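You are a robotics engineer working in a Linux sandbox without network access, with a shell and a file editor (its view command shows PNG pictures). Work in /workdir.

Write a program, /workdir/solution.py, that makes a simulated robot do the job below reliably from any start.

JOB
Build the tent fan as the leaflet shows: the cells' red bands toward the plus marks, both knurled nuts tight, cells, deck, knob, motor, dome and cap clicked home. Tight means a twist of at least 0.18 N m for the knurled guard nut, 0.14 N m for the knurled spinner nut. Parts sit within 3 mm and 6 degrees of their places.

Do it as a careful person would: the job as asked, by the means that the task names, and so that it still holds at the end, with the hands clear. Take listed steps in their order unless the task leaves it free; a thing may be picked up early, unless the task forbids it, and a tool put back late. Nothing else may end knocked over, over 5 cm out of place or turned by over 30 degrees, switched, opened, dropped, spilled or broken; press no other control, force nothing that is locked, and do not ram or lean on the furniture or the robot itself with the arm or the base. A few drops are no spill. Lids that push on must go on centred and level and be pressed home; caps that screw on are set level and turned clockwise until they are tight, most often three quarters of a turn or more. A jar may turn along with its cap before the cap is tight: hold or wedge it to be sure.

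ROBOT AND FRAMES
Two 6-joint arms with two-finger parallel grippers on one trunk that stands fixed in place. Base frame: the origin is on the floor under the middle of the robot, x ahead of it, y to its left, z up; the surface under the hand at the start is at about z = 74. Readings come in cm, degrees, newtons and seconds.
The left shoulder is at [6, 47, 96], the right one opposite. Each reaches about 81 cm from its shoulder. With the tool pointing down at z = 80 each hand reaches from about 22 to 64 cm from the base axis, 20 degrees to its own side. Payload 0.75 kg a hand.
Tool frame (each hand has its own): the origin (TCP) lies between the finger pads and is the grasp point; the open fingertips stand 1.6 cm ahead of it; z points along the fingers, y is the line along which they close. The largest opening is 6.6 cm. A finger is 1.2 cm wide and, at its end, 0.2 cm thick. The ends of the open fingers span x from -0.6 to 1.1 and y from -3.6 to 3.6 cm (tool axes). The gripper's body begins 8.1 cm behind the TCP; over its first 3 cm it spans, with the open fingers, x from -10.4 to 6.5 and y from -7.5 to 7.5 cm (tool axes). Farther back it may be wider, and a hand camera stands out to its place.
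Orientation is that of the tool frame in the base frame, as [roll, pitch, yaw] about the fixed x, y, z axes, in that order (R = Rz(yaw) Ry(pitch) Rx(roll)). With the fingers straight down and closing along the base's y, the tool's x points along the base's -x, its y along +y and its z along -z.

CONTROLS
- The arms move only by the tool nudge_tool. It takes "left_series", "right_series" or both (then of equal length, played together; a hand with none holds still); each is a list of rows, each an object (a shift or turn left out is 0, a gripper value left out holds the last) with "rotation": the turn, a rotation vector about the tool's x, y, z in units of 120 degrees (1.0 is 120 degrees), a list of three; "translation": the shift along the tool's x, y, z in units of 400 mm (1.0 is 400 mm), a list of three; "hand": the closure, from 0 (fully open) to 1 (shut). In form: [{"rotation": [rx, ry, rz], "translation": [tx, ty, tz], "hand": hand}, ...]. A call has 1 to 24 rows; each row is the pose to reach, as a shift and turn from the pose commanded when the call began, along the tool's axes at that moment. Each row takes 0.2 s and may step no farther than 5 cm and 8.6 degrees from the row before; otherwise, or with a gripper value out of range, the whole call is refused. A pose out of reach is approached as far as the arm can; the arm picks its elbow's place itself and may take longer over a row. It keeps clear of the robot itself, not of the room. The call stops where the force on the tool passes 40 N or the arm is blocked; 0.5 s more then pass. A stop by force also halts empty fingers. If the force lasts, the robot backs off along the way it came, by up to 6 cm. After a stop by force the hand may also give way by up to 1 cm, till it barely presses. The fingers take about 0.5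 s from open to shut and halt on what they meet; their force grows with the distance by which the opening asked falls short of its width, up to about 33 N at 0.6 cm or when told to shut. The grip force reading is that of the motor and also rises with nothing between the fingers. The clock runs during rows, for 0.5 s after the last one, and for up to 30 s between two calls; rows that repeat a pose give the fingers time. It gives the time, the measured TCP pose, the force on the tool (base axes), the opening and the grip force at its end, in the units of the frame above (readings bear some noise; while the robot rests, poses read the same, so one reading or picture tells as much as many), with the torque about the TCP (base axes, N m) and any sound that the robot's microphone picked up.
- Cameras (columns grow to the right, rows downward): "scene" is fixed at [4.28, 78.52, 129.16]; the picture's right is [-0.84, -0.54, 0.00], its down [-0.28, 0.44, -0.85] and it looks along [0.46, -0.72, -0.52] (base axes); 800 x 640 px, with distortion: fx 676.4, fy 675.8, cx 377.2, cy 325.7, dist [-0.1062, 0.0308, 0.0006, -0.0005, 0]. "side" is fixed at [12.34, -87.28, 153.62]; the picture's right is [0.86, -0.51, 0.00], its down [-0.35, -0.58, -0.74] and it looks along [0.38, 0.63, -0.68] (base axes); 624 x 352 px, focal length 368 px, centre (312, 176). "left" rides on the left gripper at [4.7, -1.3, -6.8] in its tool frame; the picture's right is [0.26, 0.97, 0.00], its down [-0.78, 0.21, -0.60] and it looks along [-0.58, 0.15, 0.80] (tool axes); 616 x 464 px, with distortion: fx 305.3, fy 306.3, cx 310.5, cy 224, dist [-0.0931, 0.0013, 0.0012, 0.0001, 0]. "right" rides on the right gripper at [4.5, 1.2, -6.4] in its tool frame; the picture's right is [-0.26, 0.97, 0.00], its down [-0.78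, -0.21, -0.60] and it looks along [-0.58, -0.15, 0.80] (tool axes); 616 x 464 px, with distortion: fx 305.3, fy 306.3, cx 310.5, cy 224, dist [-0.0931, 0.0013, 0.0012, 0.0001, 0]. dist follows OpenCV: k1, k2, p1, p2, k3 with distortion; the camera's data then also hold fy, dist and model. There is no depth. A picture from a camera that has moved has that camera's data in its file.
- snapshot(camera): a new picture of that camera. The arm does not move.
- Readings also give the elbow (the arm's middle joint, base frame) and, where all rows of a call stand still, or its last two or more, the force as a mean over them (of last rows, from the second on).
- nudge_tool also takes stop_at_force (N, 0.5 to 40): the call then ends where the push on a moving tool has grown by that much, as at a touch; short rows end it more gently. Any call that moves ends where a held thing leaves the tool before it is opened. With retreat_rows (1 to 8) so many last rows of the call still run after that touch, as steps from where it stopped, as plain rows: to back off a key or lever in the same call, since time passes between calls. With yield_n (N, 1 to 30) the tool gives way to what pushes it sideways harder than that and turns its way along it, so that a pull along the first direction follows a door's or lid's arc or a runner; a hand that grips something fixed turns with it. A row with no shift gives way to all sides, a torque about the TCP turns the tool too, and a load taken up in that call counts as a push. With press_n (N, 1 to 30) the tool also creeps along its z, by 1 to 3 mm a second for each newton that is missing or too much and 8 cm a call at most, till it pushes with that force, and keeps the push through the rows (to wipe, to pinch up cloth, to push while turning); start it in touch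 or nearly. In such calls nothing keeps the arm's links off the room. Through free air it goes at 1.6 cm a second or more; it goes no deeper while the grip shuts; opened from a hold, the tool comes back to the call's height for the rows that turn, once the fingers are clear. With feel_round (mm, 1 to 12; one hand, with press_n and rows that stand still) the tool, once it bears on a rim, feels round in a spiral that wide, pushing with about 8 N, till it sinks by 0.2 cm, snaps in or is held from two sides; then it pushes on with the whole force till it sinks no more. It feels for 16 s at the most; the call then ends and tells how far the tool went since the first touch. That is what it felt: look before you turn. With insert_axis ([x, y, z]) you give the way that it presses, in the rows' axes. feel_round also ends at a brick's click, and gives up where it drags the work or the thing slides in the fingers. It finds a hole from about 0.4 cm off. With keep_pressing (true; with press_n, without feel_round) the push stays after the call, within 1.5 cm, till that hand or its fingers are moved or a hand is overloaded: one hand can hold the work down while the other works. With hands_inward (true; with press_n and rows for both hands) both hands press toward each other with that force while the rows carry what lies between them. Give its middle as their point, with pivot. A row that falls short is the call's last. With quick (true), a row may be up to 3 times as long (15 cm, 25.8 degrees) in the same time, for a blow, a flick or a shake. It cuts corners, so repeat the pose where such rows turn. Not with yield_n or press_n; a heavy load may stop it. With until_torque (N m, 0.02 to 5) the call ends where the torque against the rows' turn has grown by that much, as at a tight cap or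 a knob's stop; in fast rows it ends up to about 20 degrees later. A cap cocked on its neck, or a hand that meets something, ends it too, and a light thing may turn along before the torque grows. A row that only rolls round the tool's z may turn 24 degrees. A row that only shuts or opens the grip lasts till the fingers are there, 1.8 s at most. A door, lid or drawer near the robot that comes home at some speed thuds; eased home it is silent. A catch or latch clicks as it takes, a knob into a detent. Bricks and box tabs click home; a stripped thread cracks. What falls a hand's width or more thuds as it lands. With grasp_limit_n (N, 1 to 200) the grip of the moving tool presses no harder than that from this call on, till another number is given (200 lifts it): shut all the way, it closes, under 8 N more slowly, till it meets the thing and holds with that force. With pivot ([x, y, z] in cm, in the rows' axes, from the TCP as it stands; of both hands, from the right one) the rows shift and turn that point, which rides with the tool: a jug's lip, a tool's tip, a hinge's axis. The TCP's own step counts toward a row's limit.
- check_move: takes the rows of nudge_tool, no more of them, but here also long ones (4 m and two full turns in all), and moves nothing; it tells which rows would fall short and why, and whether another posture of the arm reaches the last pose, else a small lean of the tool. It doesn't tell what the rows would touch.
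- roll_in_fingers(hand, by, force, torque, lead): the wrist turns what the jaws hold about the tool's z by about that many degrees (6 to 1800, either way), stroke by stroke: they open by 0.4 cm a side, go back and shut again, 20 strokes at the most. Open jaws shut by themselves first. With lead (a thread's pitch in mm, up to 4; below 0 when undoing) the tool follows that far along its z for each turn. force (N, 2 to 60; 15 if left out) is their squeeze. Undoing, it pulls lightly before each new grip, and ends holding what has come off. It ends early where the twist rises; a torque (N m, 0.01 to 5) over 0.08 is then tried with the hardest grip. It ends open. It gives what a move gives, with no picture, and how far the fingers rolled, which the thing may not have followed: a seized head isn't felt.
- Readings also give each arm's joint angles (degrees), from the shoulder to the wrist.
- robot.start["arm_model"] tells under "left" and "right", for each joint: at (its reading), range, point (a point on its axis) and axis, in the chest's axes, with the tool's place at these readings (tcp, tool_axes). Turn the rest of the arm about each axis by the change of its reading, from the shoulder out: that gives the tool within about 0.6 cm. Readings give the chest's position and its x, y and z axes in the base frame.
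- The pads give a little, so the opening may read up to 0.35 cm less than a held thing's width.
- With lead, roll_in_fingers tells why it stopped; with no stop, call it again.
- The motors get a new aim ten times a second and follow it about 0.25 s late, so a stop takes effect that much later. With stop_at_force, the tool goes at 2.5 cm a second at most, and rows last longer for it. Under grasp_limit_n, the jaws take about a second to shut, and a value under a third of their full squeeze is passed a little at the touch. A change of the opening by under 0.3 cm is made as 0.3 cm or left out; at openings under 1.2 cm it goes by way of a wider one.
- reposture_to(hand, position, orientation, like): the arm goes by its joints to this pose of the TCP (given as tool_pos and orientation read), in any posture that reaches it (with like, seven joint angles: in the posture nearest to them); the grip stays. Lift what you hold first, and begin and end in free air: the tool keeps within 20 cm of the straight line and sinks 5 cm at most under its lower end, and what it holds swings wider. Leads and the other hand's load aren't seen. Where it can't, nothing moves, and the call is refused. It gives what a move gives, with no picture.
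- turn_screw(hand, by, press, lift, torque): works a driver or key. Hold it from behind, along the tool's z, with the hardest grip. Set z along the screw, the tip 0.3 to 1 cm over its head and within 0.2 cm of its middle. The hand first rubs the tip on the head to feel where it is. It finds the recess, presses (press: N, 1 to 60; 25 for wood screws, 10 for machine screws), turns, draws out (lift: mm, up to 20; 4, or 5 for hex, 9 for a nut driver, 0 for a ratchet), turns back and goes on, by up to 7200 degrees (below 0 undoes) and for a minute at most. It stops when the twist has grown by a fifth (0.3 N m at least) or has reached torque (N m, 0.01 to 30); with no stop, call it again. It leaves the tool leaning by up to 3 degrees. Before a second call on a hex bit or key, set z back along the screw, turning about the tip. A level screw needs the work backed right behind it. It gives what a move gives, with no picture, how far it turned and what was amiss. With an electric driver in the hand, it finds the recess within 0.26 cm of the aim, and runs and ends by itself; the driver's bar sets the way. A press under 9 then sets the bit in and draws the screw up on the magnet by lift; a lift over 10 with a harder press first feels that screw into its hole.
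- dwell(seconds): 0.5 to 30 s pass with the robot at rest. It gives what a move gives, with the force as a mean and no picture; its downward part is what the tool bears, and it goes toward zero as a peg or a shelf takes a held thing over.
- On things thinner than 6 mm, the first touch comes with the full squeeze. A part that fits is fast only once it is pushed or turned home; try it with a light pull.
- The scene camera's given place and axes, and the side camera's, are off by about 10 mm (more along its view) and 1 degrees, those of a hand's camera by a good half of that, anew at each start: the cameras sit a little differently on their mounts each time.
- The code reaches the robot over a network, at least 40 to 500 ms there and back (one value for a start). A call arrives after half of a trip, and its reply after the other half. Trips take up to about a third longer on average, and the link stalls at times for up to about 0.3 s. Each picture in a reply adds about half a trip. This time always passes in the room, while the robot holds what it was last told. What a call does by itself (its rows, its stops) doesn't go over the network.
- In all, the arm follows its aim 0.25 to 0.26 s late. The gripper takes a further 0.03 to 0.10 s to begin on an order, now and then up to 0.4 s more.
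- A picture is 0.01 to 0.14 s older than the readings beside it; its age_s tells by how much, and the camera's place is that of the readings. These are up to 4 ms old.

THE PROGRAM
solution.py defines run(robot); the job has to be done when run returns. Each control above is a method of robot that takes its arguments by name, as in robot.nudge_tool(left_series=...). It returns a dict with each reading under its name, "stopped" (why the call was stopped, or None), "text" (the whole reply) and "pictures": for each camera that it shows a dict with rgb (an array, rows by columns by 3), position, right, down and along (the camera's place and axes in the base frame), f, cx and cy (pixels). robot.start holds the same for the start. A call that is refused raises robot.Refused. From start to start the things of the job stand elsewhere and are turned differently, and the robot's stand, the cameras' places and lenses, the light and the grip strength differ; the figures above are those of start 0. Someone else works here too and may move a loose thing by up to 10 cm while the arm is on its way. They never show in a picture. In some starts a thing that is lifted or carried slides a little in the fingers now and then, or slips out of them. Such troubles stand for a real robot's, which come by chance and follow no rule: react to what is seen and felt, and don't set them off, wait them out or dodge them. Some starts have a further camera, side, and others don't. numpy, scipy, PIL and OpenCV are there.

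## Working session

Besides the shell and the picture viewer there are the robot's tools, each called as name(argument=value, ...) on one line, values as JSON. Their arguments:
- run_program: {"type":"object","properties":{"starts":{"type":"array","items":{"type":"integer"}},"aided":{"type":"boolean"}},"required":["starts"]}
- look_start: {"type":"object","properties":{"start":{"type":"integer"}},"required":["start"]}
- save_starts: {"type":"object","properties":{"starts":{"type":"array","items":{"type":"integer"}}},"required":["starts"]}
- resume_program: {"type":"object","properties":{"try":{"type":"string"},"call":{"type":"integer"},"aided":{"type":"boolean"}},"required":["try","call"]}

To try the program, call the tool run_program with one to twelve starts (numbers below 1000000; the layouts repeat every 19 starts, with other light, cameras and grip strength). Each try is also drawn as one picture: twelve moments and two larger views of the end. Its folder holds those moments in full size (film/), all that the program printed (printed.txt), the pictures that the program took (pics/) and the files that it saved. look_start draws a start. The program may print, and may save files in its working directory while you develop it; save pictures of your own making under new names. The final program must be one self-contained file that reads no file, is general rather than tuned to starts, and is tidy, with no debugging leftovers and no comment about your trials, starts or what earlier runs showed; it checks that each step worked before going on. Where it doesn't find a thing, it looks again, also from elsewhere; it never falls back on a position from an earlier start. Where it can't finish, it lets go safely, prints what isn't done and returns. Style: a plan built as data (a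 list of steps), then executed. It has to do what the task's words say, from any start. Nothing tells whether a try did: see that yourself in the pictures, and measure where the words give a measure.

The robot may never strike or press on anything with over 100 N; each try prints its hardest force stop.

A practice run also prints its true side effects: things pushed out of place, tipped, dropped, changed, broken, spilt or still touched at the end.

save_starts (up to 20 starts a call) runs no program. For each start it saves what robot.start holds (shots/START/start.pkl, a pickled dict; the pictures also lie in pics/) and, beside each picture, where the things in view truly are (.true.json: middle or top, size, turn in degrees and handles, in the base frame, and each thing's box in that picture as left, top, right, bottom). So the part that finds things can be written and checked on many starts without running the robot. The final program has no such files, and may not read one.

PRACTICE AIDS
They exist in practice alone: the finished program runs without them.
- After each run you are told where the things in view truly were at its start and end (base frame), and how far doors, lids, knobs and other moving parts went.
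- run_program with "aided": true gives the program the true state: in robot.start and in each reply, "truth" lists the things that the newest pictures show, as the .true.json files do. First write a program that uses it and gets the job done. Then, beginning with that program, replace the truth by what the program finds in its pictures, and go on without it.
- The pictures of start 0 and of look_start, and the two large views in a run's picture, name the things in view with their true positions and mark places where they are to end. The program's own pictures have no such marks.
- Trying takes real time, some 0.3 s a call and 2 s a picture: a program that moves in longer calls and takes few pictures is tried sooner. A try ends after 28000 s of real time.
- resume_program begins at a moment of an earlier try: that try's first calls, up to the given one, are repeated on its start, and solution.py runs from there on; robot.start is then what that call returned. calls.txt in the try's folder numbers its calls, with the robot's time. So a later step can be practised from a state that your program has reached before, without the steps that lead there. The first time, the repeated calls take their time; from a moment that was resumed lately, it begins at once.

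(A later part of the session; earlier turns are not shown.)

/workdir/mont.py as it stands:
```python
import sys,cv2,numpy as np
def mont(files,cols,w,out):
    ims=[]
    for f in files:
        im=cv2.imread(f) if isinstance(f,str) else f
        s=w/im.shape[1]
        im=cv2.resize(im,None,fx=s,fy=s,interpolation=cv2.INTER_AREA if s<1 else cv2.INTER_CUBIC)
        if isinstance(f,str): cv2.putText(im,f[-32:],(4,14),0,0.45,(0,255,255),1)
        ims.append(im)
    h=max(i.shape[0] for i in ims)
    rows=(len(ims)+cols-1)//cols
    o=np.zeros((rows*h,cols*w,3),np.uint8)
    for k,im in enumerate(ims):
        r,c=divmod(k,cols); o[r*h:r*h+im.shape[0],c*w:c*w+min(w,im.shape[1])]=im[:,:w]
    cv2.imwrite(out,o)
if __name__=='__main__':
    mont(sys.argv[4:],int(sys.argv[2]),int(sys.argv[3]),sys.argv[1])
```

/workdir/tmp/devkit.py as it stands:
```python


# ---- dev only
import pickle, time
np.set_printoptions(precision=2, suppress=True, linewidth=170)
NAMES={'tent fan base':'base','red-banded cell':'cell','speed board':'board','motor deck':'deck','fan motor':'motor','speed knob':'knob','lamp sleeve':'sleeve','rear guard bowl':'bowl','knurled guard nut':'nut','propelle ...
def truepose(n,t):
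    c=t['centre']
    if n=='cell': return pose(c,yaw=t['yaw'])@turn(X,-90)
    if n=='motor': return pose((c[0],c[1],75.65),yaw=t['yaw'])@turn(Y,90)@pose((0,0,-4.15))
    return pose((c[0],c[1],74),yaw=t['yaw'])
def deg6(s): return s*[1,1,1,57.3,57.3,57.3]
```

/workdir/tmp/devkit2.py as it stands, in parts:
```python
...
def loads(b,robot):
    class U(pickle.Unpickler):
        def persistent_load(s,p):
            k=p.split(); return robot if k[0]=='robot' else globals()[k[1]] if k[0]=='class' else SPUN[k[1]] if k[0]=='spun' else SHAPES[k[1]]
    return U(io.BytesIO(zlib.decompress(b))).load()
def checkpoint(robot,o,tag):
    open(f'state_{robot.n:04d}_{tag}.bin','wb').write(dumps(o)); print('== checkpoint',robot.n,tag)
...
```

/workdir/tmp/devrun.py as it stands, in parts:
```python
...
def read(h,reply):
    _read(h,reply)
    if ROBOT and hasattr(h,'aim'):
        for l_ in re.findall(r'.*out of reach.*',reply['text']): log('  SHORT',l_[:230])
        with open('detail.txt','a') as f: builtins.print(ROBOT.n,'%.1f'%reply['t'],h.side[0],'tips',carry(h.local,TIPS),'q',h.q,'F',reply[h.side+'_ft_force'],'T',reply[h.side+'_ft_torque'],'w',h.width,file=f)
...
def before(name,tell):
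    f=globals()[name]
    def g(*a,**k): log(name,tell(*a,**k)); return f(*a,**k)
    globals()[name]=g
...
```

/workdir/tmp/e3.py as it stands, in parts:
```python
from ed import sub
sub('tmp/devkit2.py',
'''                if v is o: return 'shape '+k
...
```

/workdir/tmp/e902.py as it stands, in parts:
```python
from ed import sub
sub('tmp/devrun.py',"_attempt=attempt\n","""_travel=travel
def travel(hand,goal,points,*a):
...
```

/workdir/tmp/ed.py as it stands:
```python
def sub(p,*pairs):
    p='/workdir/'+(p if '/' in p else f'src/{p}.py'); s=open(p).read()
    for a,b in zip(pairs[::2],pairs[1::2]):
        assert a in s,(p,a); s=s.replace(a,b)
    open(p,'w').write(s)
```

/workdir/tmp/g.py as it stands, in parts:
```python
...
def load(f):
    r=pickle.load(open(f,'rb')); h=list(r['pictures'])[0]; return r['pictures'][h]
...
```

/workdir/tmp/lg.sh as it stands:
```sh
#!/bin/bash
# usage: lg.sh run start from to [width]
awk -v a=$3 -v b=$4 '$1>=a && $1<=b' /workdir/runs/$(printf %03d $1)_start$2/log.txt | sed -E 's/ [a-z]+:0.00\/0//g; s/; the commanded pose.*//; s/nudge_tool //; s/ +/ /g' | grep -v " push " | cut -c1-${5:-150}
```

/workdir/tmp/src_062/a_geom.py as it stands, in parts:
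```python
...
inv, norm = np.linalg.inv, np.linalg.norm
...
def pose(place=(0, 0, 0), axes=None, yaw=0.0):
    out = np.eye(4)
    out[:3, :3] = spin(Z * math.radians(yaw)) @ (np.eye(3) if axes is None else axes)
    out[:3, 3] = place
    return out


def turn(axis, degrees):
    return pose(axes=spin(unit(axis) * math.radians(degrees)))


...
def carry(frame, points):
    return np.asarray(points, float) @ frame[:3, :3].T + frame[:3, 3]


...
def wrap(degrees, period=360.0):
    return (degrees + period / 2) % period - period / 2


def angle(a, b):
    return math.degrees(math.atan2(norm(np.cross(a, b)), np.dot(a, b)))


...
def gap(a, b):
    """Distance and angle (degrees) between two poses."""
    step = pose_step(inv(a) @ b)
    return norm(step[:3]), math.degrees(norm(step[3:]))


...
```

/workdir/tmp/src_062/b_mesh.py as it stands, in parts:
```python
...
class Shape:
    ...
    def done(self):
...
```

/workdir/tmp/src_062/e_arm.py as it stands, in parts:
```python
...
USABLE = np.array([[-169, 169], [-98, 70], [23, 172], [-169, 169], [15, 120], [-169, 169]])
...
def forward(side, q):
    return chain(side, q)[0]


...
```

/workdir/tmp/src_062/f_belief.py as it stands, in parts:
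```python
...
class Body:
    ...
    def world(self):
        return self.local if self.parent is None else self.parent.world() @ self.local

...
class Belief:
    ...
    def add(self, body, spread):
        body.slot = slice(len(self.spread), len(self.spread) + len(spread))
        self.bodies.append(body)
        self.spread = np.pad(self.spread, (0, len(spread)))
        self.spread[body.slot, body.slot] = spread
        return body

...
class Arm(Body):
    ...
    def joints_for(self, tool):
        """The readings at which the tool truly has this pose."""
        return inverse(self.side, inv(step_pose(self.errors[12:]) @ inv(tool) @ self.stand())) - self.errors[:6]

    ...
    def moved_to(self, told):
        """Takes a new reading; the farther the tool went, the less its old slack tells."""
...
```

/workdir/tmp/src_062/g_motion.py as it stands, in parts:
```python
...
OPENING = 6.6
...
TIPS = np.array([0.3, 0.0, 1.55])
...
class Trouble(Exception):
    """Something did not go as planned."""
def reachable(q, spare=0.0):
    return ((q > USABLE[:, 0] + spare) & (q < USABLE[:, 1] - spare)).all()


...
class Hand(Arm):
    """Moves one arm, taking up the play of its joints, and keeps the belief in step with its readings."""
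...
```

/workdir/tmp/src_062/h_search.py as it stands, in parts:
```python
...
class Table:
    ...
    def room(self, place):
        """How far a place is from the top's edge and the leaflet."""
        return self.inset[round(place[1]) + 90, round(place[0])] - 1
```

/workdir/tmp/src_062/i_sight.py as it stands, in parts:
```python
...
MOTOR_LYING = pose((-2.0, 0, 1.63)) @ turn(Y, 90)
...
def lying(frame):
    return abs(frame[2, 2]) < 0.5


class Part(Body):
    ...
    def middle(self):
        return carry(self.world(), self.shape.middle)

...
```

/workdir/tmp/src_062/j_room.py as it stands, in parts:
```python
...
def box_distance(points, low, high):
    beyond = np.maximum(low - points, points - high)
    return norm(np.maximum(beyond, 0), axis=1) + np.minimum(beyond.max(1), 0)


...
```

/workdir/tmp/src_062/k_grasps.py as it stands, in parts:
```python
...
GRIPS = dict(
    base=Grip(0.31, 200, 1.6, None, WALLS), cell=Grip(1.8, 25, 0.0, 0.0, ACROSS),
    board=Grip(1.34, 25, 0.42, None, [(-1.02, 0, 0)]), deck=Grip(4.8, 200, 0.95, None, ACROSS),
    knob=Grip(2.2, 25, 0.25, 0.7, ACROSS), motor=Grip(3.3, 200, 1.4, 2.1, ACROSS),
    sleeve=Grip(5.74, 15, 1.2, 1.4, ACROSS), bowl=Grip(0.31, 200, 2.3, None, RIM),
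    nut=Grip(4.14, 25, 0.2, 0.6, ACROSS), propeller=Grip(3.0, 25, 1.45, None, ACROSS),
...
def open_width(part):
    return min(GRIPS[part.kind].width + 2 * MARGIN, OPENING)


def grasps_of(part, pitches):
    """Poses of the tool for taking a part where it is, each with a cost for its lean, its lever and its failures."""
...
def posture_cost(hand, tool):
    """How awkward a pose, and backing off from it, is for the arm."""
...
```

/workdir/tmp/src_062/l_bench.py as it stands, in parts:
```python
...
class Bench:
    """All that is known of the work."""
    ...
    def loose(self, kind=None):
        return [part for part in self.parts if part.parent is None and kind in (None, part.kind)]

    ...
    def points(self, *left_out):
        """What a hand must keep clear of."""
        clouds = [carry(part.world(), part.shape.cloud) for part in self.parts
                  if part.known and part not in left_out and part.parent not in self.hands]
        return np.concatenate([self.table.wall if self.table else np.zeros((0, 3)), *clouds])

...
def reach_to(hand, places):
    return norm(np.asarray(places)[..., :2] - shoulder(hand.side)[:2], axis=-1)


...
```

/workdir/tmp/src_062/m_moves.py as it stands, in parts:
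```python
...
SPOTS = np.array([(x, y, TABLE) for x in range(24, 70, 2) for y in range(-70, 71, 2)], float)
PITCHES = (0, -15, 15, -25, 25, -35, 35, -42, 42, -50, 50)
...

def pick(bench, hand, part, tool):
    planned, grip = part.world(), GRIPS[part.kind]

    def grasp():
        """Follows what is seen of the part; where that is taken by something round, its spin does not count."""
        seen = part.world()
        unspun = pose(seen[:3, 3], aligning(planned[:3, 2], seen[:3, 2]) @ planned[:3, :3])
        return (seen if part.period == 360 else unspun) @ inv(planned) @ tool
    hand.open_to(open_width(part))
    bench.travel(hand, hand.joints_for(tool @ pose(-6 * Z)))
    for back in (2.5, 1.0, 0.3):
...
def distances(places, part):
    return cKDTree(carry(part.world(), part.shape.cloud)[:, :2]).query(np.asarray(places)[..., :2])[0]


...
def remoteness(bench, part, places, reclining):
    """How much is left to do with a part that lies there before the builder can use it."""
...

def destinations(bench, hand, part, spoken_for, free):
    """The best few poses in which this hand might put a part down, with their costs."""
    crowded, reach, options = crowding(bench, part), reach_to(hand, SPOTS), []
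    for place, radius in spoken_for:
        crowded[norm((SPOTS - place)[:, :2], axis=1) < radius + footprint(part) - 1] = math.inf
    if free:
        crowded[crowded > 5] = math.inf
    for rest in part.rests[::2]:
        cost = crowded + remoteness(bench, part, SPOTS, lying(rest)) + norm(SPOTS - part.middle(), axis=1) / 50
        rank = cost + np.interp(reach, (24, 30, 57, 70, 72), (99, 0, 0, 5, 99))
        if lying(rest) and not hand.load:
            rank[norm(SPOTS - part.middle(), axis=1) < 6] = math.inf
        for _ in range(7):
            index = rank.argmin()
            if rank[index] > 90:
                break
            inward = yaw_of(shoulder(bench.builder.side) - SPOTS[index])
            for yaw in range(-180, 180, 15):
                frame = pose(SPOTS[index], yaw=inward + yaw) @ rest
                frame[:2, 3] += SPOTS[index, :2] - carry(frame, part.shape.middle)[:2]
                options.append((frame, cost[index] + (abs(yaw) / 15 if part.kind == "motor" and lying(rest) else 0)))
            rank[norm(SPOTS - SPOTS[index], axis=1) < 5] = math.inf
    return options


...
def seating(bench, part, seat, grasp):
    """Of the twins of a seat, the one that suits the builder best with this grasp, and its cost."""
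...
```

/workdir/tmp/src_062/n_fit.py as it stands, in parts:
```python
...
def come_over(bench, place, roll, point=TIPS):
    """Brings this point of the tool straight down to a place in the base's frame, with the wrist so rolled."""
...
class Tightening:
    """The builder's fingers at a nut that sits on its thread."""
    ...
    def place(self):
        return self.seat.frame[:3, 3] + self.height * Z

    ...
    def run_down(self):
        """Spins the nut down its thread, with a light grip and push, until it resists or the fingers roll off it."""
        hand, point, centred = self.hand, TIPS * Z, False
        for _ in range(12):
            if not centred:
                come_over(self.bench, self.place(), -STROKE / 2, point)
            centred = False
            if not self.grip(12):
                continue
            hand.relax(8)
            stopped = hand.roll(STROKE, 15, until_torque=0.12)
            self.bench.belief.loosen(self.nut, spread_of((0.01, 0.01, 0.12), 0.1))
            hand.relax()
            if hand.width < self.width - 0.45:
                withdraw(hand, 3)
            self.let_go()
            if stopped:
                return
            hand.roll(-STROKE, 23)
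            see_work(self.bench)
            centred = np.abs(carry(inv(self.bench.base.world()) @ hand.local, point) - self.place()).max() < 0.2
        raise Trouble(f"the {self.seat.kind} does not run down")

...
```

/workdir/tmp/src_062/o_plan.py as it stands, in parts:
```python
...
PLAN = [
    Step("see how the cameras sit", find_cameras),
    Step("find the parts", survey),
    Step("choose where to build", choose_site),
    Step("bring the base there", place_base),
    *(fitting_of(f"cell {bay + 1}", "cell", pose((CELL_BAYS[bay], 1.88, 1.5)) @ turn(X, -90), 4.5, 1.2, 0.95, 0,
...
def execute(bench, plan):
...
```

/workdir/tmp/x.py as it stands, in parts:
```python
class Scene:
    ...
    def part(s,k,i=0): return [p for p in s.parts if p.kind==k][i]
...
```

```bash
cd /workdir; cat > solution.py <<'E'
def run(robot):
    print("\n".join(l for l in robot.start["text"].split("\n") if l.startswith("left")))
E
tmp/lg.sh 63 2017 25 75 170; ls runs/063_start2017/*.bin; awk '$1>=52 && $1<=62' runs/063_start2017/detail.txt | cut -c1-130
```

```text
 26 see r fin:0.86/272 base:0.73/144 prop:0.87/228 cell:0.84/27 nut:0.87/62 knob:0.89/21 
 28 see r fin:0.89/273 dome:0.86/325 cap:0.82/44 spin:0.91/29 
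 30 see r fin:0.85/262 dome:0.87/171 prop:0.86/42 cap:0.93/38 spin:0.93/24 
 30 ===== 2 choose where to build 86 s
 30 ===== 3 bring the base there 86 s
 30 find base
 33 see l fin:0.86/262 base:0.85/476 
 33 find motor
 36 see l fin:0.86/262 moto:0.78/100 
 36 pick motor left at [38.66 56.91 75.59] tilt 42 q [ -4. 25. 143. -126. 34. 166.]
 40 see l fin:0.73/330 
 42 see l fin:0.73/329 
 44 see l fin:0.73/330 
 46 land short -0.16 F 2.4
 47 shut 200 w 3.16
 49 see l fin:0.68/289 moto*:0.68/340 
 49 plug 0 000000000010123531110010000000
 49 put motor at [42. 32. 74.03] w 3.16
 54 see l fin:0.89/210 moto*:0.78/343 
 56 land short 0.01 F 2.2
 60 find base
 63 see l fin:0.88/263 base:0.84/414 
 63 pick base left at [53.74 3.08 75.74] tilt 15 q [36. 61. 46. 4. 58. -5.]
 66 see l fin:0.77/237 base:0.85/250 
 68 see l fin:0.80/237 base:0.85/163 
 70 see l fin:0.80/237 base:0.87/123 
 72 land short -0.05 F 2.0
 73 shut 200 w 0.25
 75 see l fin:0.78/184 base*:0.80/124 
 75 put base at [44. 56. 74.] w 0.25
runs/063_start2017/state_0000_0.bin
runs/063_start2017/state_0012_1.bin
runs/063_start2017/state_0030_2.bin
runs/063_start2017/state_0030_3.bin
52 132.7 l tips [41.16 39.39 82.4 ] q [ 25.41  41.93  84.41 -21.63  96.62  45.56] F [-5.5, 2.9, 0.9] T [0.02, 0.0, 0.01] w 3.16
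53 137.2 l tips [41.83 32.2  78.26] q [ 21.98  58.5   59.8    2.44 110.24  -0.23] F [-2.6, 1.1, 1.7] T [0.11, 0.14, -0.05] w 3.16
55 138.8 l tips [41.73 32.12 77.18] q [ 21.79  59.67  59.74   3.14 109.14  -0.24] F [-5.7, 2.0, 0.2] T [0.02, -0.04, -0.02] w 3.16
56 139.9 l tips [41.57 32.25 76.33] q [ 21.7   60.77  59.62   3.15 108.66  -0.3 ] F [-6.7, 2.5, 2.2] T [0.09, 0.16, -0.02] w 3.16
57 141.3 l tips [41.55 32.27 75.94] q [ 21.63  61.22  59.54   3.25 108.31  -0.47] F [-11.1, 5.2, 6.3] T [0.01, -0.08, -0.05] w 3.1
58 142.5 l tips [41.57 32.26 75.93] q [ 21.54  61.29  59.41   3.42 108.38  -0.54] F [4.3, -0.4, 2.2] T [0.09, 0.17, -0.06] w 3.16
59 143.7 l tips [41.59 32.25 75.9 ] q [ 21.54  61.3   59.41   3.42 108.28  -0.55] F [3.7, -2.0, 0.8] T [0.1, 0.17, -0.04] w 4.37
60 145.2 l tips [44.9  30.92 79.05] q [ 21.34  67.91  39.39   3.83 122.33  -0.4 ] F [-8.6, 3.6, 2.2] T [0.0, -0.15, -0.03] w 4.37
61 146.7 l tips [44.98 30.89 79.07] q [ 21.36  68.11  38.9    3.77 122.53  -0.47] F [-12.5, 4.2, 1.9] T [-0.07, -0.21, -0.01] w 6.
62 150.4 l tips [52.18  5.1  91.08] q [32.55 56.11 29.29 28.84 84.87 76.14] F [1.2, -0.7, -2.8] T [0.14, 0.1, -0.08] w 6.58
```

resume_program(try="062_start2017", call=78)

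```text
start 2017: the program ran to its end; ended at 172 s after 0 calls; force stops 0; side effects: none; picture: runs/064_start2017/film.png
truly, at the start (base frame, cm): tent fan base middle [53.6, 2.8, 75.5], turned 50.0 degrees; speed board middle [37.1, 15.2, 75.6], turned 115.0 degrees; lamp sleeve middle [42.9, 40.5, 75.4], turned -114.0 degrees; rear guard bowl middle [57.1, 44.2, 75.9], turned 93.0 degrees; propeller middle [52.3, -16.3, 75.2], turned -1.0 degrees; red-banded cell middle [37.4, 25.0, 74.9], turned 36.0 degrees; red-banded cell middle [32.2, 45.4, 74.9], turned -30.0 degrees; red-banded cell middle [38.9, 0.0, 74.9], turned -92.0 degrees; red-banded cell middle [30.9, 33.6, 74.9], turned 163.0 degrees; motor deck middle [52.1, 22.0, 74.9], turned -107.0 degrees; speed knob middle [29.1, -23.3, 74.7], turned 96.0 degrees; fan motor middle [38.6, 56.5, 75.6], turned -135.0 degrees; knurled guard nut middle [37.1, -10.4, 74.6], turned 103.0 degrees; knurled spinner nut middle [38.7, -42.6, 74.8], turned 155.0 degrees; domed guard middle [53.4, -41.5, 76.1], turned -127.0 degrees; hub cap middle [35.9, -34.0, 74.7], turned -9.0 degrees
truly, at the end (base frame, cm): tent fan base middle [53.6, 2.8, 75.5], turned 50.0 degrees; speed board middle [37.1, 15.2, 75.6], turned 115.0 degrees; lamp sleeve middle [42.9, 40.5, 75.4], turned -114.0 degrees; rear guard bowl middle [57.1, 44.2, 75.9], turned 93.0 degrees; propeller middle [52.3, -16.3, 75.2], turned -1.0 degrees; red-banded cell middle [37.4, 25.0, 74.9], turned 36.0 degrees; red-banded cell middle [32.2, 45.4, 74.9], turned -30.0 degrees; red-banded cell middle [38.9, 0.0, 74.9], turned -92.0 degrees; red-banded cell middle [30.9, 33.6, 74.9], turned 163.0 degrees; motor deck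 middle [52.1, 22.0, 74.9], turned -107.0 degrees; speed knob middle [29.1, -23.3, 74.7], turned 96.0 degrees; fan motor middle [42.2, 31.7, 78.2], turned -23.0 degrees; knurled guard nut middle [37.1, -10.4, 74.6], turned 103.0 degrees; knurled spinner nut middle [38.7, -42.6, 74.8], turned 155.0 degrees; domed guard middle [53.4, -41.5, 76.1], turned -127.0 degrees; hub cap middle [35.9, -34.0, 74.7], turned -9.0 degrees
left_tool_pos: [44.72, 30.71, 87.59]
left_orientation: [-174.6, -49.7, 153.6]
left_ft_force: [9.7, -3.5, -3.1]
left_ft_torque: [-0.11, -0.16, 0.05]
left_gripper_width: 6.58
left_grasp_force: 0.0
left_joint angles: [21.9, 56.0, 0.0, 48.3, 2.4, 125.6, -1.5]
left_elbow: [32.2, 36.51, 107.9]
left hand out of reach, approached as far as the arm can: row 2 (row 2: joint 5 at its end (1 is at the shoulder); short by 0.9 cm and 0.0 degrees)
left joints allow a turn about the tool's z of: [170.0, -170.0]
```

```bash
cd /workdir; cp tmp/solution_062.py solution.py; nproc; free -g | head -2; grep -l -E "place_base|fetch" tmp/*.py | grep -v -E "solution_|/e[0-9]+\.py"; cat src/i_sight.py | sed -n 1,75p; sed -n '/^class Table/,$p' src/i_sight.py; ls runs/05[36]_*/state_*_2.bin | wc -l
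```

```text
2
               total        used        free      shared  buff/cache   available
Mem:               3           0           3           0           0           3
tmp/plan.py
tmp/x2.py


# ---------------------------------------------------------------- following the parts in pictures

POOR_FIT = 0.3
GOOD_FIT = 0.5
SURE_FIT = 0.7
NUDGED = spread_of((0.3, 0.3, 0.01), (0.05, 0.05, 3.0))
SLID = spread_of(0.2, 3.0)
ROUGHLY = spread_of((0.3, 0.3, 0.5), (1.5, 1.5, 5.0))
ANYWHERE = spread_of((3.0, 3.0, 0.02), (0.05, 0.05, 10.0))
PERCHED = spread_of((0.1, 0.1, 0.6), (6.0, 6.0, 1.0))
# The turn about its own axis after which a part looks the same, and the ways that it can rest on the table.
PERIOD = dict(base=360, board=360, deck=360, motor=90, propeller=72, bowl=18, dome=18)
MOTOR_LYING = pose((-2.0, 0, 1.63)) @ turn(Y, 90)
RESTS = dict(cell=[pose(0.9 * Z) @ turn(X, -90)],
             motor=[MOTOR_LYING, pose(X) @ turn(Y, 15.5) @ pose(-X) @ MOTOR_LYING, pose()])


def lying(frame):
    return abs(frame[2, 2]) < 0.5


class Part(Body):
    """A part that lies on the table (no parent), is in a hand, or sits in the base."""

    def __init__(self, kind):
        super().__init__(np.eye(4), None, SHAPES[kind])
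        self.kind, self.period, self.rests = kind, PERIOD.get(kind, 5), RESTS.get(kind, [pose()])
        self.known, self.missed, self.placed, self.seat, self.quality = False, False, False, None, 0.0
        self.last_hold, self.failed_grasps, self.fallen, self.snaps_before = None, [], False, 0

    def carrier(self):
        """The part that this one moves with."""
        return self.parent if isinstance(self.parent, Part) else self

    def middle(self):
        return carry(self.world(), self.shape.middle)

    def twins(self, frame):
        return [frame @ turn(Z, yaw) for yaw in range(0, 360, self.period)]

    def twin_of(self, frame):
        """Of the poses that look like this one, the nearest to the part's own."""
        return max(self.twins(frame), key=lambda twin: np.trace(self.world()[:3, :3].T @ twin[:3, :3]))

    def rest_on_table(self, belief, frame, spread):
        """Takes the part to rest on the table in the way most like this pose; a fallen one may lie on another."""
        rest = min(self.rests, key=lambda rest: abs(rest[2, 2] - frame[2, 2]))
        axes = aligning(frame[:3, 2], about_z(yaw_of(frame[:3, 2]) - yaw_of(rest[:3, 2])) @ rest[:3, 2]) @ frame[:3, :3]
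        place = carry(frame, self.shape.middle) - axes @ self.shape.middle
        belief.reset(self, pose((*place[:2], TABLE + rest[2, 3]), axes), None, spread + self.fallen * PERCHED)
        if lying(rest):
            belief.spread[self.slot, self.slot] += spread_of(0.03, (1.0, 1.0, 8.0))
        self.known, self.seat = True, None


def evidence(fit, spread):
    """Log likelihood of a fit, for a body known within this spread."""
    mixing = np.eye(6) + fit.stiffness @ spread
    return 0.5 * (fit.pull @ spread @ np.linalg.solve(mixing, fit.pull) - np.linalg.slogdet(mixing)[1])


class View:
    """One picture of a hand's camera; the fingers and the known parts in it correct the belief."""

    def __init__(self, hand, parts):
        self.hand, self.belief, self.parts = hand, hand.belief, parts
        self.picture, self.q, self.fits = hand.snapshot(), hand.q, {}
        self.track(hand.fingers)
        for part in sorted(parts, key=lambda part: (part is not hand.load, -part.shape.radius)):
            if part.known and self.in_field(part):
                self.track(part)

    def in_field(self, part):
24
```

```bash
cd /workdir; cat tmp/plan.py; grep -n -A32 "^class Table" src/?_*.py | cut -d- -f3- | head -50; ls runs/0*/state_*_2.bin | wc -l
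```

```text
# offline planner test: teleports parts instead of moving
from dev import *
from lay import things
import traceback
use(globals()); exec(open('tmp/devkit.py').read())
class Fake:
    def __init__(s,n): s.start=pickle.load(open(f'shots/{n}/start.pkl','rb'))
class FakeTable(Table):
    def __init__(s,T):
        x0=min(t['centre'][0]-min(t['size'][:2])/2 for t in T if t['name'] in NAMES)-2
        L=[t for t in T if t['name'] not in NAMES]
        top=np.zeros((180,110),np.uint8); top[90-68:90+68,int(x0):78]=1
        ly=L[0]['centre'][1] if L else 0; lx=(L[0]['centre'][0]-6) if L else 70
        feet=np.array([(lx,y,74) for y in np.arange(ly-20,ly+20)]); top[90+int(ly)-22:90+int(ly)+22,int(lx)-1:]=0
        s.wall=np.concatenate([feet+(0.55*h,0,h) for h in range(24)]); s.inset=cv2.distanceTransform(top,cv2.DIST_L2,5)
LOG=[]
def locate(bench,part): pass
def pick(bench,hand,part,tool):
    sk=0; part.local=inv(tool)@part.world(); hand.load=part; hand.local=tool; part.parent=hand; LOG.append(f"{part.kind}{hand.side[0].upper()}{reach_to(hand,part.middle()):.0f}/{angle(tool[:3,2],-Z):.0f}"+(f" skew{sk:.0f}" if abs(sk)>1 else "")+(f" q2={hand.joints_for(tool)[1]:.0f}" if hand.joints_for(tool)[1]>62 else ""))
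def put(bench,hand,frame):
    p=hand.load; t=frame@inv(p.local); hand.load=None; p.rest_on_table(bench.belief,frame,NUDGED); LOG[-1]+=f">({frame[0,3]:.0f},{frame[1,3]:.0f})/{angle(t[:3,2],-Z):.0f}"+('^' if p.kind=='motor' and not lying(frame) else '')
def fit_part(bench,seat):
    fetch(bench,min(bench.loose(seat.kind),key=lambda part:norm(part.middle()-bench.site)),seat)
    f=Fitting(bench,seat); p=f.part; LOG[-1]+='*'
    r=min(hand_room(f.tool(h),GRIPS[p.kind].width+seat.room,bench.points()) for h in (0,1,3))
    if r<0.0 and p.kind not in('cell','board'): LOG[-1]+=f'room{r:.1f}'
    p.local,p.parent,p.seat=f.frame,bench.base,seat; bench.builder.load=None
def one(s):
    LOG.clear(); t0=time.time(); B=Bench(Fake(s)); T=things(s); B.table=FakeTable(T)
    for t in T:
        if t['name'] in NAMES:
            k=NAMES[t['name']]; p=next(p for p in B.parts if p.kind==k and not p.known); p.rest_on_table(B.belief,truepose(k,t),NUDGED)
    try:
        choose_site(B); place_base(B)
        for st in PLAN:
            if st.name.startswith('fit'): fit_part(B,*st.arguments)
    except Exception as e: LOG.append('FAIL '+(str(e) if isinstance(e,Trouble) else traceback.format_exc()))
    print(s,'%.0fs'%(time.time()-t0),B.builder.side,B.site[:2],sum('>' in l for l in LOG),'moves:',' '.join(l for l in LOG if '*' not in l or 'room' in l),flush=True)
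if __name__=='__main__':
    from multiprocessing import Pool
    Pool(2).map(one,[int(a) for a in sys.argv[1:]] or range(19),1)
src/h_search.py:85:class Table:
    """Where things can be put down, and the leaflet or wall that leans back behind that."""

    CELLS = np.stack([*np.meshgrid(np.arange(110.0), np.arange(-90.0, 90)), np.full((180, 110), TABLE)], 2)

    def __init__(self, grounds):
        tones = np.array([ground.tones_at(self.CELLS) for ground in grounds])
        blue = (likeness(tones, PAINT["table"], [PAINT["grey"], PAINT["black"]]) > 0.6).any(0)
        white = (likeness(tones, PAINT["white"], [PAINT["table"]]) > 0.6).any(0) & ~blue
        blue, white = (cv2.morphologyEx(mask.astype(np.uint8), cv2.MORPH_OPEN, np.ones((size, size)))
                       for mask, size in ((blue, 3), (white, 2)))
        _, patches, sizes, _ = cv2.connectedComponentsWithStats(blue)
        top = np.isin(patches, 1 + np.flatnonzero(sizes[1:, cv2.CC_STAT_AREA] > 150)).astype(np.uint8)
        top = cv2.fillConvexPoly(top, cv2.convexHull(cv2.findNonZero(top)), 1)
        white[:, :60] = 0
        white &= cv2.erode(cv2.dilate(top, np.ones((1, 9))), np.ones((7, 1)))
        feet = np.array([self.CELLS[row, white[row].argmax()] for row in np.flatnonzero(white.any(1))]).reshape(-1, 3)
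        self.wall = np.concatenate([feet + (0.55 * height, 0, height) for height in range(24)])
        top[np.maximum.accumulate(cv2.dilate(white, np.ones((5, 3))), axis=1) > 0] = 0
        self.inset = cv2.distanceTransform(top, cv2.DIST_L2, 5)

    def room(self, place):
        """How far a place is from the top's edge and the leaflet."""
        return self.inset[round(place[1]) + 90, round(place[0])] - 1
81
```

```bash
cd /workdir; cat > tmp/fuzz.py <<'E'
# kinematic stand-in: the real planner and recovery on shuffled layouts
import sys; sys.path[:0]=['/workdir']
from dev import *
import traceback
SRC=os.environ.get('SRC','src')
for f in sorted(glob.glob(f'/workdir/{SRC}/?_*.py')): exec(compile(open(f).read(),f,'exec'),globals())
exec(open('tmp/devkit.py').read()); exec(open('tmp/devkit2.py').read().split('def checkpoint')[0])
STATES=sorted(glob.glob('runs/05[36]_*/state_*_2.bin')+glob.glob('runs/061_*/state_*_2.bin'))
LOG=[]; rng=None; B=None; DROPS=float(os.environ.get('DROPS',0.02))
LIM=np.array([[-175,175],[-101,76],[12,178],[-175,175],[-100,125.6],[-175,175]])
S4=np.array([[0,1.81,.55,-2.73],[.09,1.49,-7.18,-.29],[-2.79,0,-12.5,1.78],[.55,5.31,-8.81,-1.94]]); S4=np.vstack([S4,S4*(1,-1,1,1)])
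def note(s):
    if s not in LOG[-3:]: LOG.append(s)
def command(h,aims,**o):
    prev=forward(h.side,h.aim); drop=h.load and len(aims)>6 and rng.random()<DROPS and rng.integers(1,len(aims))
    for k,a in enumerate(aims):
        t=forward(h.side,a); d,g=gap(prev,t)
        if d>5 or g>8.6 and (g>24 or angle(t[:3,2],prev[:3,2])>0.1): raise Trouble(f'REFUSED row {k} {d:.1f} {g:.1f}')
        prev=t
    for k,a in enumerate(aims):
        t=forward(h.side,a)
        if (box_distance(carry(t,S4[:,:3]),np.array((-60,-99,0)),np.array((21.7,99,87.25)))-S4[:,3]).min()<0: note('!body')
        if ((a<LIM[:,0])|(a>LIM[:,1])).any(): note(f'!limit{np.flatnonzero((a<LIM[:,0])|(a>LIM[:,1]))[0]+1}')
        if drop and k==drop:
            h.moved_to(t); p=h.load
            if B.table.room(p.middle())>p.shape.radius and all(distances(p.middle(),o)>p.shape.radius for o in B.loose() if o is not p):
                h.width=0; h.aim=h.q; p.local=inv(h.local)@pose(p.middle(),yaw=rng.normal(0,25))@pose(-p.middle())@p.world()
                if p.kind=='motor' and not lying(p.world()): p.local=inv(h.local)@pose(p.middle(),yaw=rng.uniform(0,360))@MOTOR_LYING
                return 'dropped'
    h.aim=aims[-1]; h.moved_to(forward(h.side,np.clip(aims[-1]+h.lag,*LIM.T)))
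    return 'tight' if 'until_torque' in o else None
Hand.command=command
Hand.push=lambda h,t,f=0:None
def open_to(h,w): h.closure=float(np.clip(1-w/OPENING,0,1)); h.width=min(w,OPENING)
def shut(h,f):
    h.closure=1.0; tip=carry(h.local,TIPS); h.width=GRIPS[WANT[0]].width-0.1
Hand.open_to,Hand.shut=open_to,shut
WANT=[None]
class V:
    fits={}
    def __init__(s,h): s.hand=h
    def has(s,*a): return True
    def shows(s,p,*a): return p is not s.hand.load or s.hand.width>0
    track=shows
    def edges_of(s,p): return 200,
    def plug_share(s,p,y): return -abs(y)
def look(b,h,kinds=()):
    if h.load and rng.random()<0.3 and norm(h.load.middle()-b.site)>15:
        h.load.local=pose(TIPS)@turn(Y,rng.normal(0,3 if h.load.kind=='motor' else 1.5))@pose(-TIPS)@h.load.local
    return V(h)
Bench.look=look; Bench.open_catches=lambda b:0
_pick,_put=pick,put
def pick(b,h,p,t): WANT[0]=p.kind; LOG.append(f'.pick {p.kind} {h.side[0]} {h.joints_for(t).round()}'); return _pick(b,h,p,t)
def put(b,h,f): LOG.append(f'.put {f[:2,3].round()} {h.joints_for(f@inv(h.load.local)).round()}'); return _put(b,h,f)
def wring(s): come_over(s.bench,s.place()-0.1*Z,-20); return True
Tightening.wring=wring; Tightening.grip=lambda s,f:True
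def attempt(name,action):
    try: action()
    except Exception as t:
        fr=[f.name for f in traceback.extract_tb(t.__traceback__)]
        LOG.append(f'T[{name}: {t} <{"/".join(fr[-5:-1])}>]' if isinstance(t,Trouble) else 'T BUG '+traceback.format_exc()); return False
    return True
def one(seed):
    global rng,B,print
    rng=np.random.default_rng(seed); LOG.clear(); t0=time.time()
    B,i=loads(open(STATES[seed%len(STATES)],'rb').read(),None)
    for h in B.hands: h.was_held_back=False
    for p in B.parts:
        for k_,v_ in dict(snaps_before=0,fallen=False,missed=False,failed_grasps=[]).items(): p.__dict__.setdefault(k_,v_)
        p.missed=False
        for _ in range(30):
            m=p.middle(); f=pose(m+(*rng.normal(0,4,2),0),yaw=rng.uniform(0,360))@pose(-m)@p.world(); c=carry(f,p.shape.cloud)[::5]
            if min(B.table.room(x) for x in c)>1 and c[:,0].mean()>26 and abs(c[:,1].mean())<61 and c[:,0].mean()<70 and all(distances(c,o).min()>2.5 for o in B.parts if o is not p): p.local=f; break
    out=[]; print=out.append; execute(B,PLAN[2:]); import builtins; print=builtins.print
    ok=out[-1].startswith('The fan'); bad=[l for l in LOG if l[0]!='.' and 'dropped' not in l]
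    if os.environ.get('V'): print('\n'.join(LOG))
    print(seed,'ok' if ok else 'FAILED','%.0fs'%(time.time()-t0),sum(l.startswith('.put') for l in LOG),'moves',sum('dropped' in l for l in LOG),'drops',*[f'{n}x{l}' for l,n in Counter(bad).items()],flush=True)
if __name__=='__main__':
    from multiprocessing import Pool
    a=[int(x) for x in sys.argv[2:]]
    Pool(2).map(one,range(*a) if sys.argv[1]=='range' else a,1)
E
./py - <<'E'
import pickle,numpy as np
s=pickle.load(open('/workdir/shots/0/start.pkl','rb')); m=s['arm_model']['left']
print({k:(v if k!='joints' else [j['range'] for j in v]) for k,v in m.items()} if isinstance(m,dict) else m)
E
cat py; time ./py tmp/fuzz.py range 0 8
```

```text
{'at': [52.36, 18.56, 0.0, 68.42, 0.13, 94.12, 52.14], 'range': [[-175.0, 175.0], [-104.0, 70.0], [0.0, 0.0], [2.0, 178.0], [-175.0, 175.0], [-105.0, 126.0], [-175.0, 175.0]], 'point': [[6.0, 47.0, -4.8], [6.0, 47.0, 0.0], [6.0, 47.0, 0.0], [15.28, 34.97, 26.54], [27.48, 19.16, 27.6], [33.58, 11.25, 28.12], [33.43, 11.39, 17.65]], 'axis': [[0.0, 0.0, -1.0], [0.7918, 0.6107, 0.0], [0.0, 0.0, 0.0], [0.7918, 0.6107, 0.0], [-0.6099, 0.7907, -0.0526], [0.7919, 0.6106, -0.0023], [0.0135, -0.0138, 0.9998]], 'slides': [False, False, False, False, False, False, False], 'tcp': [33.31, 11.52, 8.15], 'tool_axes': [[-0.9999, 0.003, 0.0128], [0.0032, 0.9999, 0.0137], [-0.0127, 0.0138, -0.9998]]}
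#!/bin/bash
OMP_NUM_THREADS=1 OPENBLAS_NUM_THREADS=1 PYTHONPATH=$PYTHONPATH:/workdir:/workdir/tmp exec python3 "$@"
0 ok 13s 9 moves 0 drops
1 FAILED 18s 3 moves 0 drops 6xT[fit the motor: the left arm finds no free way <move/pick/pick/travel>]
2 ok 15s 10 moves 1 drops
3 ok 17s 14 moves 0 drops
4 ok 18s 10 moves 0 drops
5 FAILED 17s 53 moves 0 drops 6xT[fit the speed board: the board does not get within reach <attempt/<lambda>/fit_part/insert>]
6 FAILED 19s 60 moves 0 drops 6xT[bring the base there: the base does not get to its place <attempt/<lambda>>]
7 ok 15s 11 moves 0 drops
real	1m8.019s
user	2m10.049s
sys	0m1.709s
```

```bash
cd /workdir; sed -i 's/\[-101,76\],\[12,178\]/[-104,70],[12,178]/' tmp/fuzz.py; for s in 1 5 6; do V=1 ./py tmp/fuzz.py list $s | grep -v "pick cell" | head -22 | cut -c1-150; echo; done
```

```text
.pick base l [39. 55. 58.  3. 69. -4.]
.put [40. 60.] [-31.  22. 123.   4.  36.   4.]
.pick board r [ 46.  34. 101.   2.  42. -83.]
.put [34.  4.] [61. 59. 52.  2. 67. -1.]
.pick board l [ 57.  49.  71.   3.  61. -60.]
.pick deck l [ 27.  37.  95.   3.  50. -81.]
.pick knob r [55. 51. 67.  2. 59. -6.]
.put [34.  2.] [60. 56. 57.  2. 64. -1.]
.pick knob l [57. 52. 66.  3. 63. -2.]
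.pick motor l [-26.  24. 152. 123.  43. 167.]
T[fit the motor: the left arm finds no free way <move/pick/pick/travel>]
.pick motor l [-26.  24. 152. 123.  43. 167.]
T[fit the motor: the left arm finds no free way <move/pick/pick/travel>]
.pick motor l [-26.  24. 152. 123.  43. 167.]
T[fit the motor: the left arm finds no free way <move/pick/pick/travel>]
.pick motor l [-26.  24. 152. 123.  43. 167.]
T[fit the motor: the left arm finds no free way <move/pick/pick/travel>]
.pick motor l [-26.  24. 152. 123.  43. 167.]
T[fit the motor: the left arm finds no free way <move/pick/pick/travel>]
.pick motor l [-26.  24. 152. 123.  43. 167.]
T[fit the motor: the left arm finds no free way <move/pick/pick/travel>]
1 FAILED 18s 3 moves 0 drops 6xT[fit the motor: the left arm finds no free way <move/pick/pick/travel>]

.pick base r [37. 51. 66. -1. 63. 42.]
.put [ 40. -64.] [-35.  26. 115.  -1.  39.   6.]
.put [ 38. -12.] [ 60.  60.  57.  11.  31. -21.]
.put [ 38. -12.] [ 56.  62.  54.  27.  38. 131.]
.pick board r [53. 49. 71. -1. 60. 40.]
.put [ 40. -14.] [45. 43. 84. -1. 53.  1.]
.put [36. -4.] [59. 47. 80.  2. 28. -8.]
.pick board r [45. 43. 83. -1. 53.  1.]
.put [ 40. -14.] [45. 43. 83. -1. 53.  1.]
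.pick board r [45. 43. 83. -1. 53.  1.]
.put [ 40. -14.] [45. 43. 83. -1. 53.  1.]
.pick board r [45. 43. 83. -1. 53.  1.]
.put [ 40. -14.] [45. 42. 86. -1. 50.  1.]
.pick board r [45. 43. 83. -1. 53.  1.]
.put [ 40. -14.] [45. 43. 83. -1. 53.  1.]
.pick board r [45. 43. 83. -1. 53.  1.]
.put [ 40. -14.] [45. 43. 83. -1. 53.  1.]
.pick board r [45. 43. 83. -1. 53.  1.]
.put [ 40. -14.] [45. 44. 83. -1. 54.  1.]
.pick board r [45. 43. 83. -1. 53.  1.]
.put [ 40. -14.] [45. 43. 83. -1. 53.  1.]
.pick board r [45. 43. 83. -1. 53.  1.]

.pick base r [50. 45. 77.  2. 57.  8.]
.put [ 42. -12.] [51. 45. 77.  2. 57.  7.]
.pick base r [51. 45. 77.  2. 57.  7.]
.put [ 42. -12.] [51. 45. 77.  2. 57.  7.]
.pick base r [51. 45. 77.  2. 57.  7.]
.put [ 42. -12.] [51. 45. 77.  2. 57.  7.]
.pick base r [51. 45. 77.  2. 57.  7.]
.put [ 42. -12.] [51. 45. 77.  2. 57.  7.]
.pick base r [51. 45. 77.  2. 57.  7.]
.put [ 42. -12.] [51. 46. 75.  2. 59.  7.]
.pick base r [51. 45. 77.  2. 57.  7.]
.put [ 42. -12.] [51. 46. 75.  2. 58.  7.]
.pick base r [51. 45. 77.  2. 57.  7.]
.put [ 42. -12.] [51. 45. 77.  2. 57.  7.]
.pick base r [51. 45. 77.  2. 57.  7.]
.put [ 42. -12.] [51. 45. 77.  2. 57.  7.]
.pick base r [51. 45. 77.  2. 57.  7.]
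.put [ 42. -12.] [51. 45. 77.  2. 57.  7.]
.pick base r [51. 45. 77.  2. 57.  7.]
.put [ 42. -12.] [51. 45. 77.  2. 57.  7.]
T[bring the base there: the base does not get to its place <attempt/<lambda>>]
.pick base r [51. 45. 77.  2. 57.  7.]
```

```bash
cd /workdir; cat > tmp/e903.py <<'E'
from ed import sub
sub('j_room',
'''    """Joint angles for the tool so much higher, drawn in toward the shoulder as far as need be."""''',
'''    """Joint angles for the tool so much higher, drawn in toward the shoulder and kept off the stops as need be."""''',
'''            break
    return q

''','''            break
    return np.clip(q, USABLE[:, 0] - 3, USABLE[:, 1] + 3)

''',
'''        if short < margin and all(reachable(q, -3) for q in path[1:]) and np.abs(np.diff(path, axis=0)).max() < 60:
''','''        in_reach = all(reachable(q, -3) for q in ([goal] if tools is swung else path[1:]))
        if short < margin and in_reach and np.abs(np.diff(path, axis=0)).max() < 60:
''')
sub('k_grasps','''def room_cost(''','''def approach_cost(hand, tool):
    """The same for a grasp, at which the hand has to come along its fingers."""
    return posture_cost(hand, tool) if reachable(hand.joints_for(tool @ pose(-6 * Z))) else math.inf


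def room_cost(''')
sub('m_moves','cost + posture_cost(hand, tool)) for tool, cost in grasps_of','cost + approach_cost(hand, tool)) for tool, cost in grasps_of')
E
(cd tmp && ../py e903.py); cat > tmp/f5.py <<'E'
import fuzz,sys
from fuzz import *
_f=fuzz.move
def move(bench,part,spoken_for=()):
    if part.kind=='board':
        hand=bench.builder; seat=PLAN[8].arguments[0]; points, back = bench.points(part), inv(part.world())
        print(part.middle(),[(round(c,1),round(approach_cost(hand,t),1),round(room_cost(t,open_width(part),points),1),round(seating(bench,part,seat,back@t)[1],1)) for t,c in grasps_of(part,(0,))], [hand.joints_for(bench.base.world()@seat.frame@back@t).round() for t,c in grasps_of(part,(0,))])
    return _f(bench,part,spoken_for)
fuzz.move=move
one(5)
E
./py tmp/f5.py | head -5 | sed 's/np.float64//g'
```

```text
[36.45 -5.93 75.6 ] [(0.7, (1.4), 0, (0.6)), (0.7, (0.1), 0, inf)] [array([-32.,  26., 114.,  -1.,  39.,   9.]), array([ -32.,   25.,  116.,   -1.,   39., -170.])]
[ 40.  -14.   75.6] [(0.7, inf, 0, (0.6)), (0.7, (0.0), 0, inf)] [array([-32.,  26., 114.,  -1.,  39.,   9.]), array([ -32.,   25.,  116.,   -1.,   39., -170.])]
[ 40.  -14.   75.6] [(0.7, inf, 0, (0.6)), (0.7, (0.0), 0, inf)] [array([-32.,  26., 114.,  -1.,  39.,   9.]), array([ -32.,   25.,  116.,   -1.,   39., -170.])]
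[ 40.  -14.   75.6] [(0.7, inf, 0, (0.6)), (0.7, (0.0), 0, inf)] [array([-32.,  26., 114.,  -1.,  39.,   9.]), array([ -32.,   25.,  116.,   -1.,   39., -170.])]
[ 40.  -14.   75.6] [(0.7, inf, 0, (0.6)), (0.7, (0.0), 0, inf)] [array([-32.,  26., 114.,  -1.,  39.,   9.]), array([ -32.,   25.,  116.,   -1.,   39., -170.])]Traceback (most recent call last):
  File "/workdir/tmp/f5.py", line 10, in <module>
    one(5)
    ~~~^^^
  File "/workdir/tmp/fuzz.py", line 77, in one
    print(seed,'ok' if ok else 'FAILED','%.0fs'%(time.time()-t0),sum(l.startswith('.put') for l in LOG),'moves',sum('dropped' in l for l in LOG),'drops',*[f'{n}x{l}' for l,n in Counter(bad).items()],flush=True)
    ~~~~~^^^^^^^^^^^^^^^^^^^^^^^^^^^^^^^^^^^^^^^^^^^^^^^^^^^^^^^^^^^^^^^^^^^^^^^^^^^^^^^^^^^^^^^^^^^^^^^^^^^^^^^^^^^^^^^^^^^^^^^^^^^^^^^^^^^^^^^^^^^^^^^^^^^^^^^^^^^^^^^^^^^^^^^^^^^^^^^^^^^^^^^^^^^^^^^^^^^^^^^^^
BrokenPipeError: [Errno 32] Broken pipe
Exception ignored on flushing sys.stdout:
BrokenPipeError: [Errno 32] Broken pipe
```

```bash
cd /workdir; cat > tmp/e904.py <<'E'
from ed import sub
sub('i_sight','''        self.last_hold, self.failed_grasps, self.fallen, self.snaps_before = None, [], False, 0
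''','''        self.last_hold, self.failed_grasps, self.stations, self.fallen, self.snaps_before = None, [], [], False, 0
''')
sub('m_moves','''def destinations(''','''def staleness(part, costs):
    """A cost for spots, with this remoteness, that are no gain over those from which the part was moved before."""
    return sum(6.0 * ((costs > max(cost - 2.5, 4)) | (norm(SPOTS - place, axis=1) < 5))
               for place, cost in part.stations[-4:])


def misalignment(part, rest, yaw):
    """A lying motor should point at the builder; the board should lie across, to be taken either way round."""
    if part.kind == "board":
        return max(45 - abs(wrap(yaw, 180)), 0) / 3
    return abs(yaw) / 15 if part.kind == "motor" and lying(rest) else 0


def destinations(''',
'''        cost = crowded + remoteness(bench, part, SPOTS, lying(rest)) + norm(SPOTS - part.middle(), axis=1) / 50
''','''        cost = remoteness(bench, part, SPOTS, lying(rest))
        cost += staleness(part, cost) + crowded + norm(SPOTS - part.middle(), axis=1) / 50
''',
'''(abs(yaw) / 15 if part.kind == "motor" and lying(rest) else 0)))''','misalignment(part, rest, yaw)))',
'''        pick(bench, hand, part, tool)
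        put(bench, hand, frame)
''','''        station = part.middle(), remoteness(bench, part, part.middle(), lying(part.world()))
        pick(bench, hand, part, tool)
        put(bench, hand, frame)
        part.stations.append(station)
''')
sub('tmp/fuzz.py','failed_grasps=[])','failed_grasps=[],stations=[])')
sub('tmp/devrun.py','failed_grasps=[])','failed_grasps=[],stations=[])')
E
(cd tmp && ../py e904.py); timeout 570 ./py tmp/fuzz.py range 0 64 > tmp/fz1.txt; sort -n tmp/fz1.txt | cut -c1-260
```

```text
0 ok 13s 9 moves 0 drops
1 ok 16s 8 moves 0 drops
2 ok 15s 10 moves 1 drops
3 ok 16s 14 moves 0 drops
4 ok 18s 10 moves 0 drops
5 ok 16s 11 moves 0 drops
6 ok 15s 11 moves 0 drops
7 ok 16s 11 moves 0 drops
8 ok 13s 8 moves 0 drops
9 ok 13s 9 moves 0 drops
10 ok 12s 9 moves 0 drops
11 ok 16s 11 moves 0 drops
12 ok 12s 7 moves 0 drops
13 ok 13s 8 moves 0 drops
14 ok 17s 12 moves 0 drops
15 FAILED 14s 7 moves 0 drops 6xT[fit the spinner nut: neither hand can move the spinner <<lambda>/fit_part/insert/fetch>]
16 ok 15s 11 moves 1 drops
17 ok 20s 16 moves 0 drops
18 ok 18s 11 moves 1 drops
19 ok 14s 10 moves 0 drops
20 ok 12s 8 moves 0 drops
21 FAILED 4s 2 moves 0 drops 6xT[fit cell 4: neither hand can move the cell <<lambda>/fit_part/insert/fetch>]
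22 ok 17s 10 moves 0 drops
23 ok 16s 9 moves 0 drops
24 ok 14s 10 moves 1 drops
25 ok 15s 10 moves 0 drops
26 ok 13s 8 moves 0 drops
27 ok 13s 9 moves 1 drops
28 ok 12s 7 moves 0 drops
29 ok 12s 7 moves 0 drops
30 ok 15s 10 moves 1 drops
31 ok 13s 8 moves 0 drops
32 ok 21s 11 moves 0 drops
33 ok 15s 13 moves 0 drops
34 ok 16s 9 moves 1 drops
35 ok 14s 10 moves 0 drops
36 ok 16s 11 moves 1 drops
37 ok 16s 10 moves 0 drops
38 ok 14s 9 moves 0 drops
39 ok 15s 10 moves 1 drops
40 ok 15s 10 moves 0 drops
41 ok 16s 13 moves 0 drops
42 ok 17s 14 moves 0 drops
43 ok 14s 9 moves 0 drops
44 ok 17s 12 moves 1 drops
45 ok 13s 8 moves 2 drops 1x!limit2
46 ok 15s 10 moves 0 drops
47 ok 16s 12 moves 0 drops
48 ok 16s 10 moves 0 drops
49 ok 13s 10 moves 0 drops
50 ok 13s 9 moves 0 drops
51 FAILED 5s 2 moves 0 drops 6xT[fit cell 4: neither hand can move the cell <<lambda>/fit_part/insert/fetch>]
52 ok 14s 8 moves 0 drops
53 ok 18s 11 moves 1 drops
54 ok 12s 8 moves 0 drops
55 ok 13s 8 moves 0 drops
56 ok 15s 8 moves 0 drops
57 ok 13s 8 moves 0 drops
58 ok 13s 8 moves 1 drops
59 ok 15s 10 moves 1 drops
60 ok 13s 9 moves 0 drops 1x!limit2
61 ok 13s 8 moves 0 drops
62 ok 18s 10 moves 0 drops
63 ok 19s 10 moves 0 drops
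```

```bash
cd /workdir; cat > tmp/f6.py <<'E'
import fuzz,sys,builtins
from fuzz import *
_f=fuzz.move; done=set()
def move(bench,part,spoken_for=()):
    try: return _f(bench,part,spoken_for)
    except Trouble as t:
        if 'neither' in str(t) and id(part) not in done:
            done.add(id(part)); P=bench.points(part)
            builtins.print(part.kind,len(spoken_for),part.middle(),'axis',part.world()[:3,2],'builder',bench.builder.side,bench.site,'near',[(o.kind,round(float(distances(part.middle(),o)),1)) for o in bench.parts if o is not part and distances(part.middle(),o)<10])
            for hand in bench.hands:
                G=grasps_of(part,PITCHES); a=[t for t,c in G if reachable(hand.joints_for(t),2)]; b=[t for t in a if posture_cost(hand,t)<99]; c=[t for t in b if approach_cost(hand,t)<99]; d=[t for t in c if room_cost(t,open_width(part),P)<99]
                builtins.print('  ',hand.side,round(float(reach_to(hand,part.middle()))),len(G),'reach',len(a),'platform',len(b),'approach',len(c),'room',len(d),'dest',len(destinations(bench,hand,part,spoken_for,len(spoken_for)>1)))
        raise
fuzz.move=move
for s in sys.argv[1:]: one(int(s))
E
./py tmp/f6.py 15 21 51 | cut -c1-250; (./py tmp/fuzz.py range 64 200 > tmp/fz2.txt 2>&1 &)
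```

```text
spinner 0 [68.91 -8.25 74.8 ] axis [ 0. -0.  1.] builder left [48. 52. 74.] near []
   left 84 264 reach 0 platform 0 approach 0 room 0 dest 168
   right 74 264 reach 0 platform 0 approach 0 room 0 dest 168
15 FAILED 14s 7 moves 0 drops 6xT[fit the spinner nut: neither hand can move the spinner <fit_part/insert/fetch/move>]
cell 0 [65.11  1.33 74.94] axis [-0.09  1.   -0.01] builder right [ 42. -68.  74.] near []
   left 75 286 reach 0 platform 0 approach 0 room 0 dest 168
   right 76 286 reach 0 platform 0 approach 0 room 0 dest 168
21 FAILED 5s 2 moves 0 drops 6xT[fit cell 4: neither hand can move the cell <fit_part/insert/fetch/move>]
cell 0 [64.16 -0.79 74.94] axis [-0.58 -0.81 -0.01] builder right [ 42. -68.  74.] near []
   left 75 286 reach 0 platform 0 approach 0 room 0 dest 168
   right 74 286 reach 0 platform 0 approach 0 room 0 dest 168
51 FAILED 5s 2 moves 0 drops 6xT[fit cell 4: neither hand can move the cell <fit_part/insert/fetch/move>]
```

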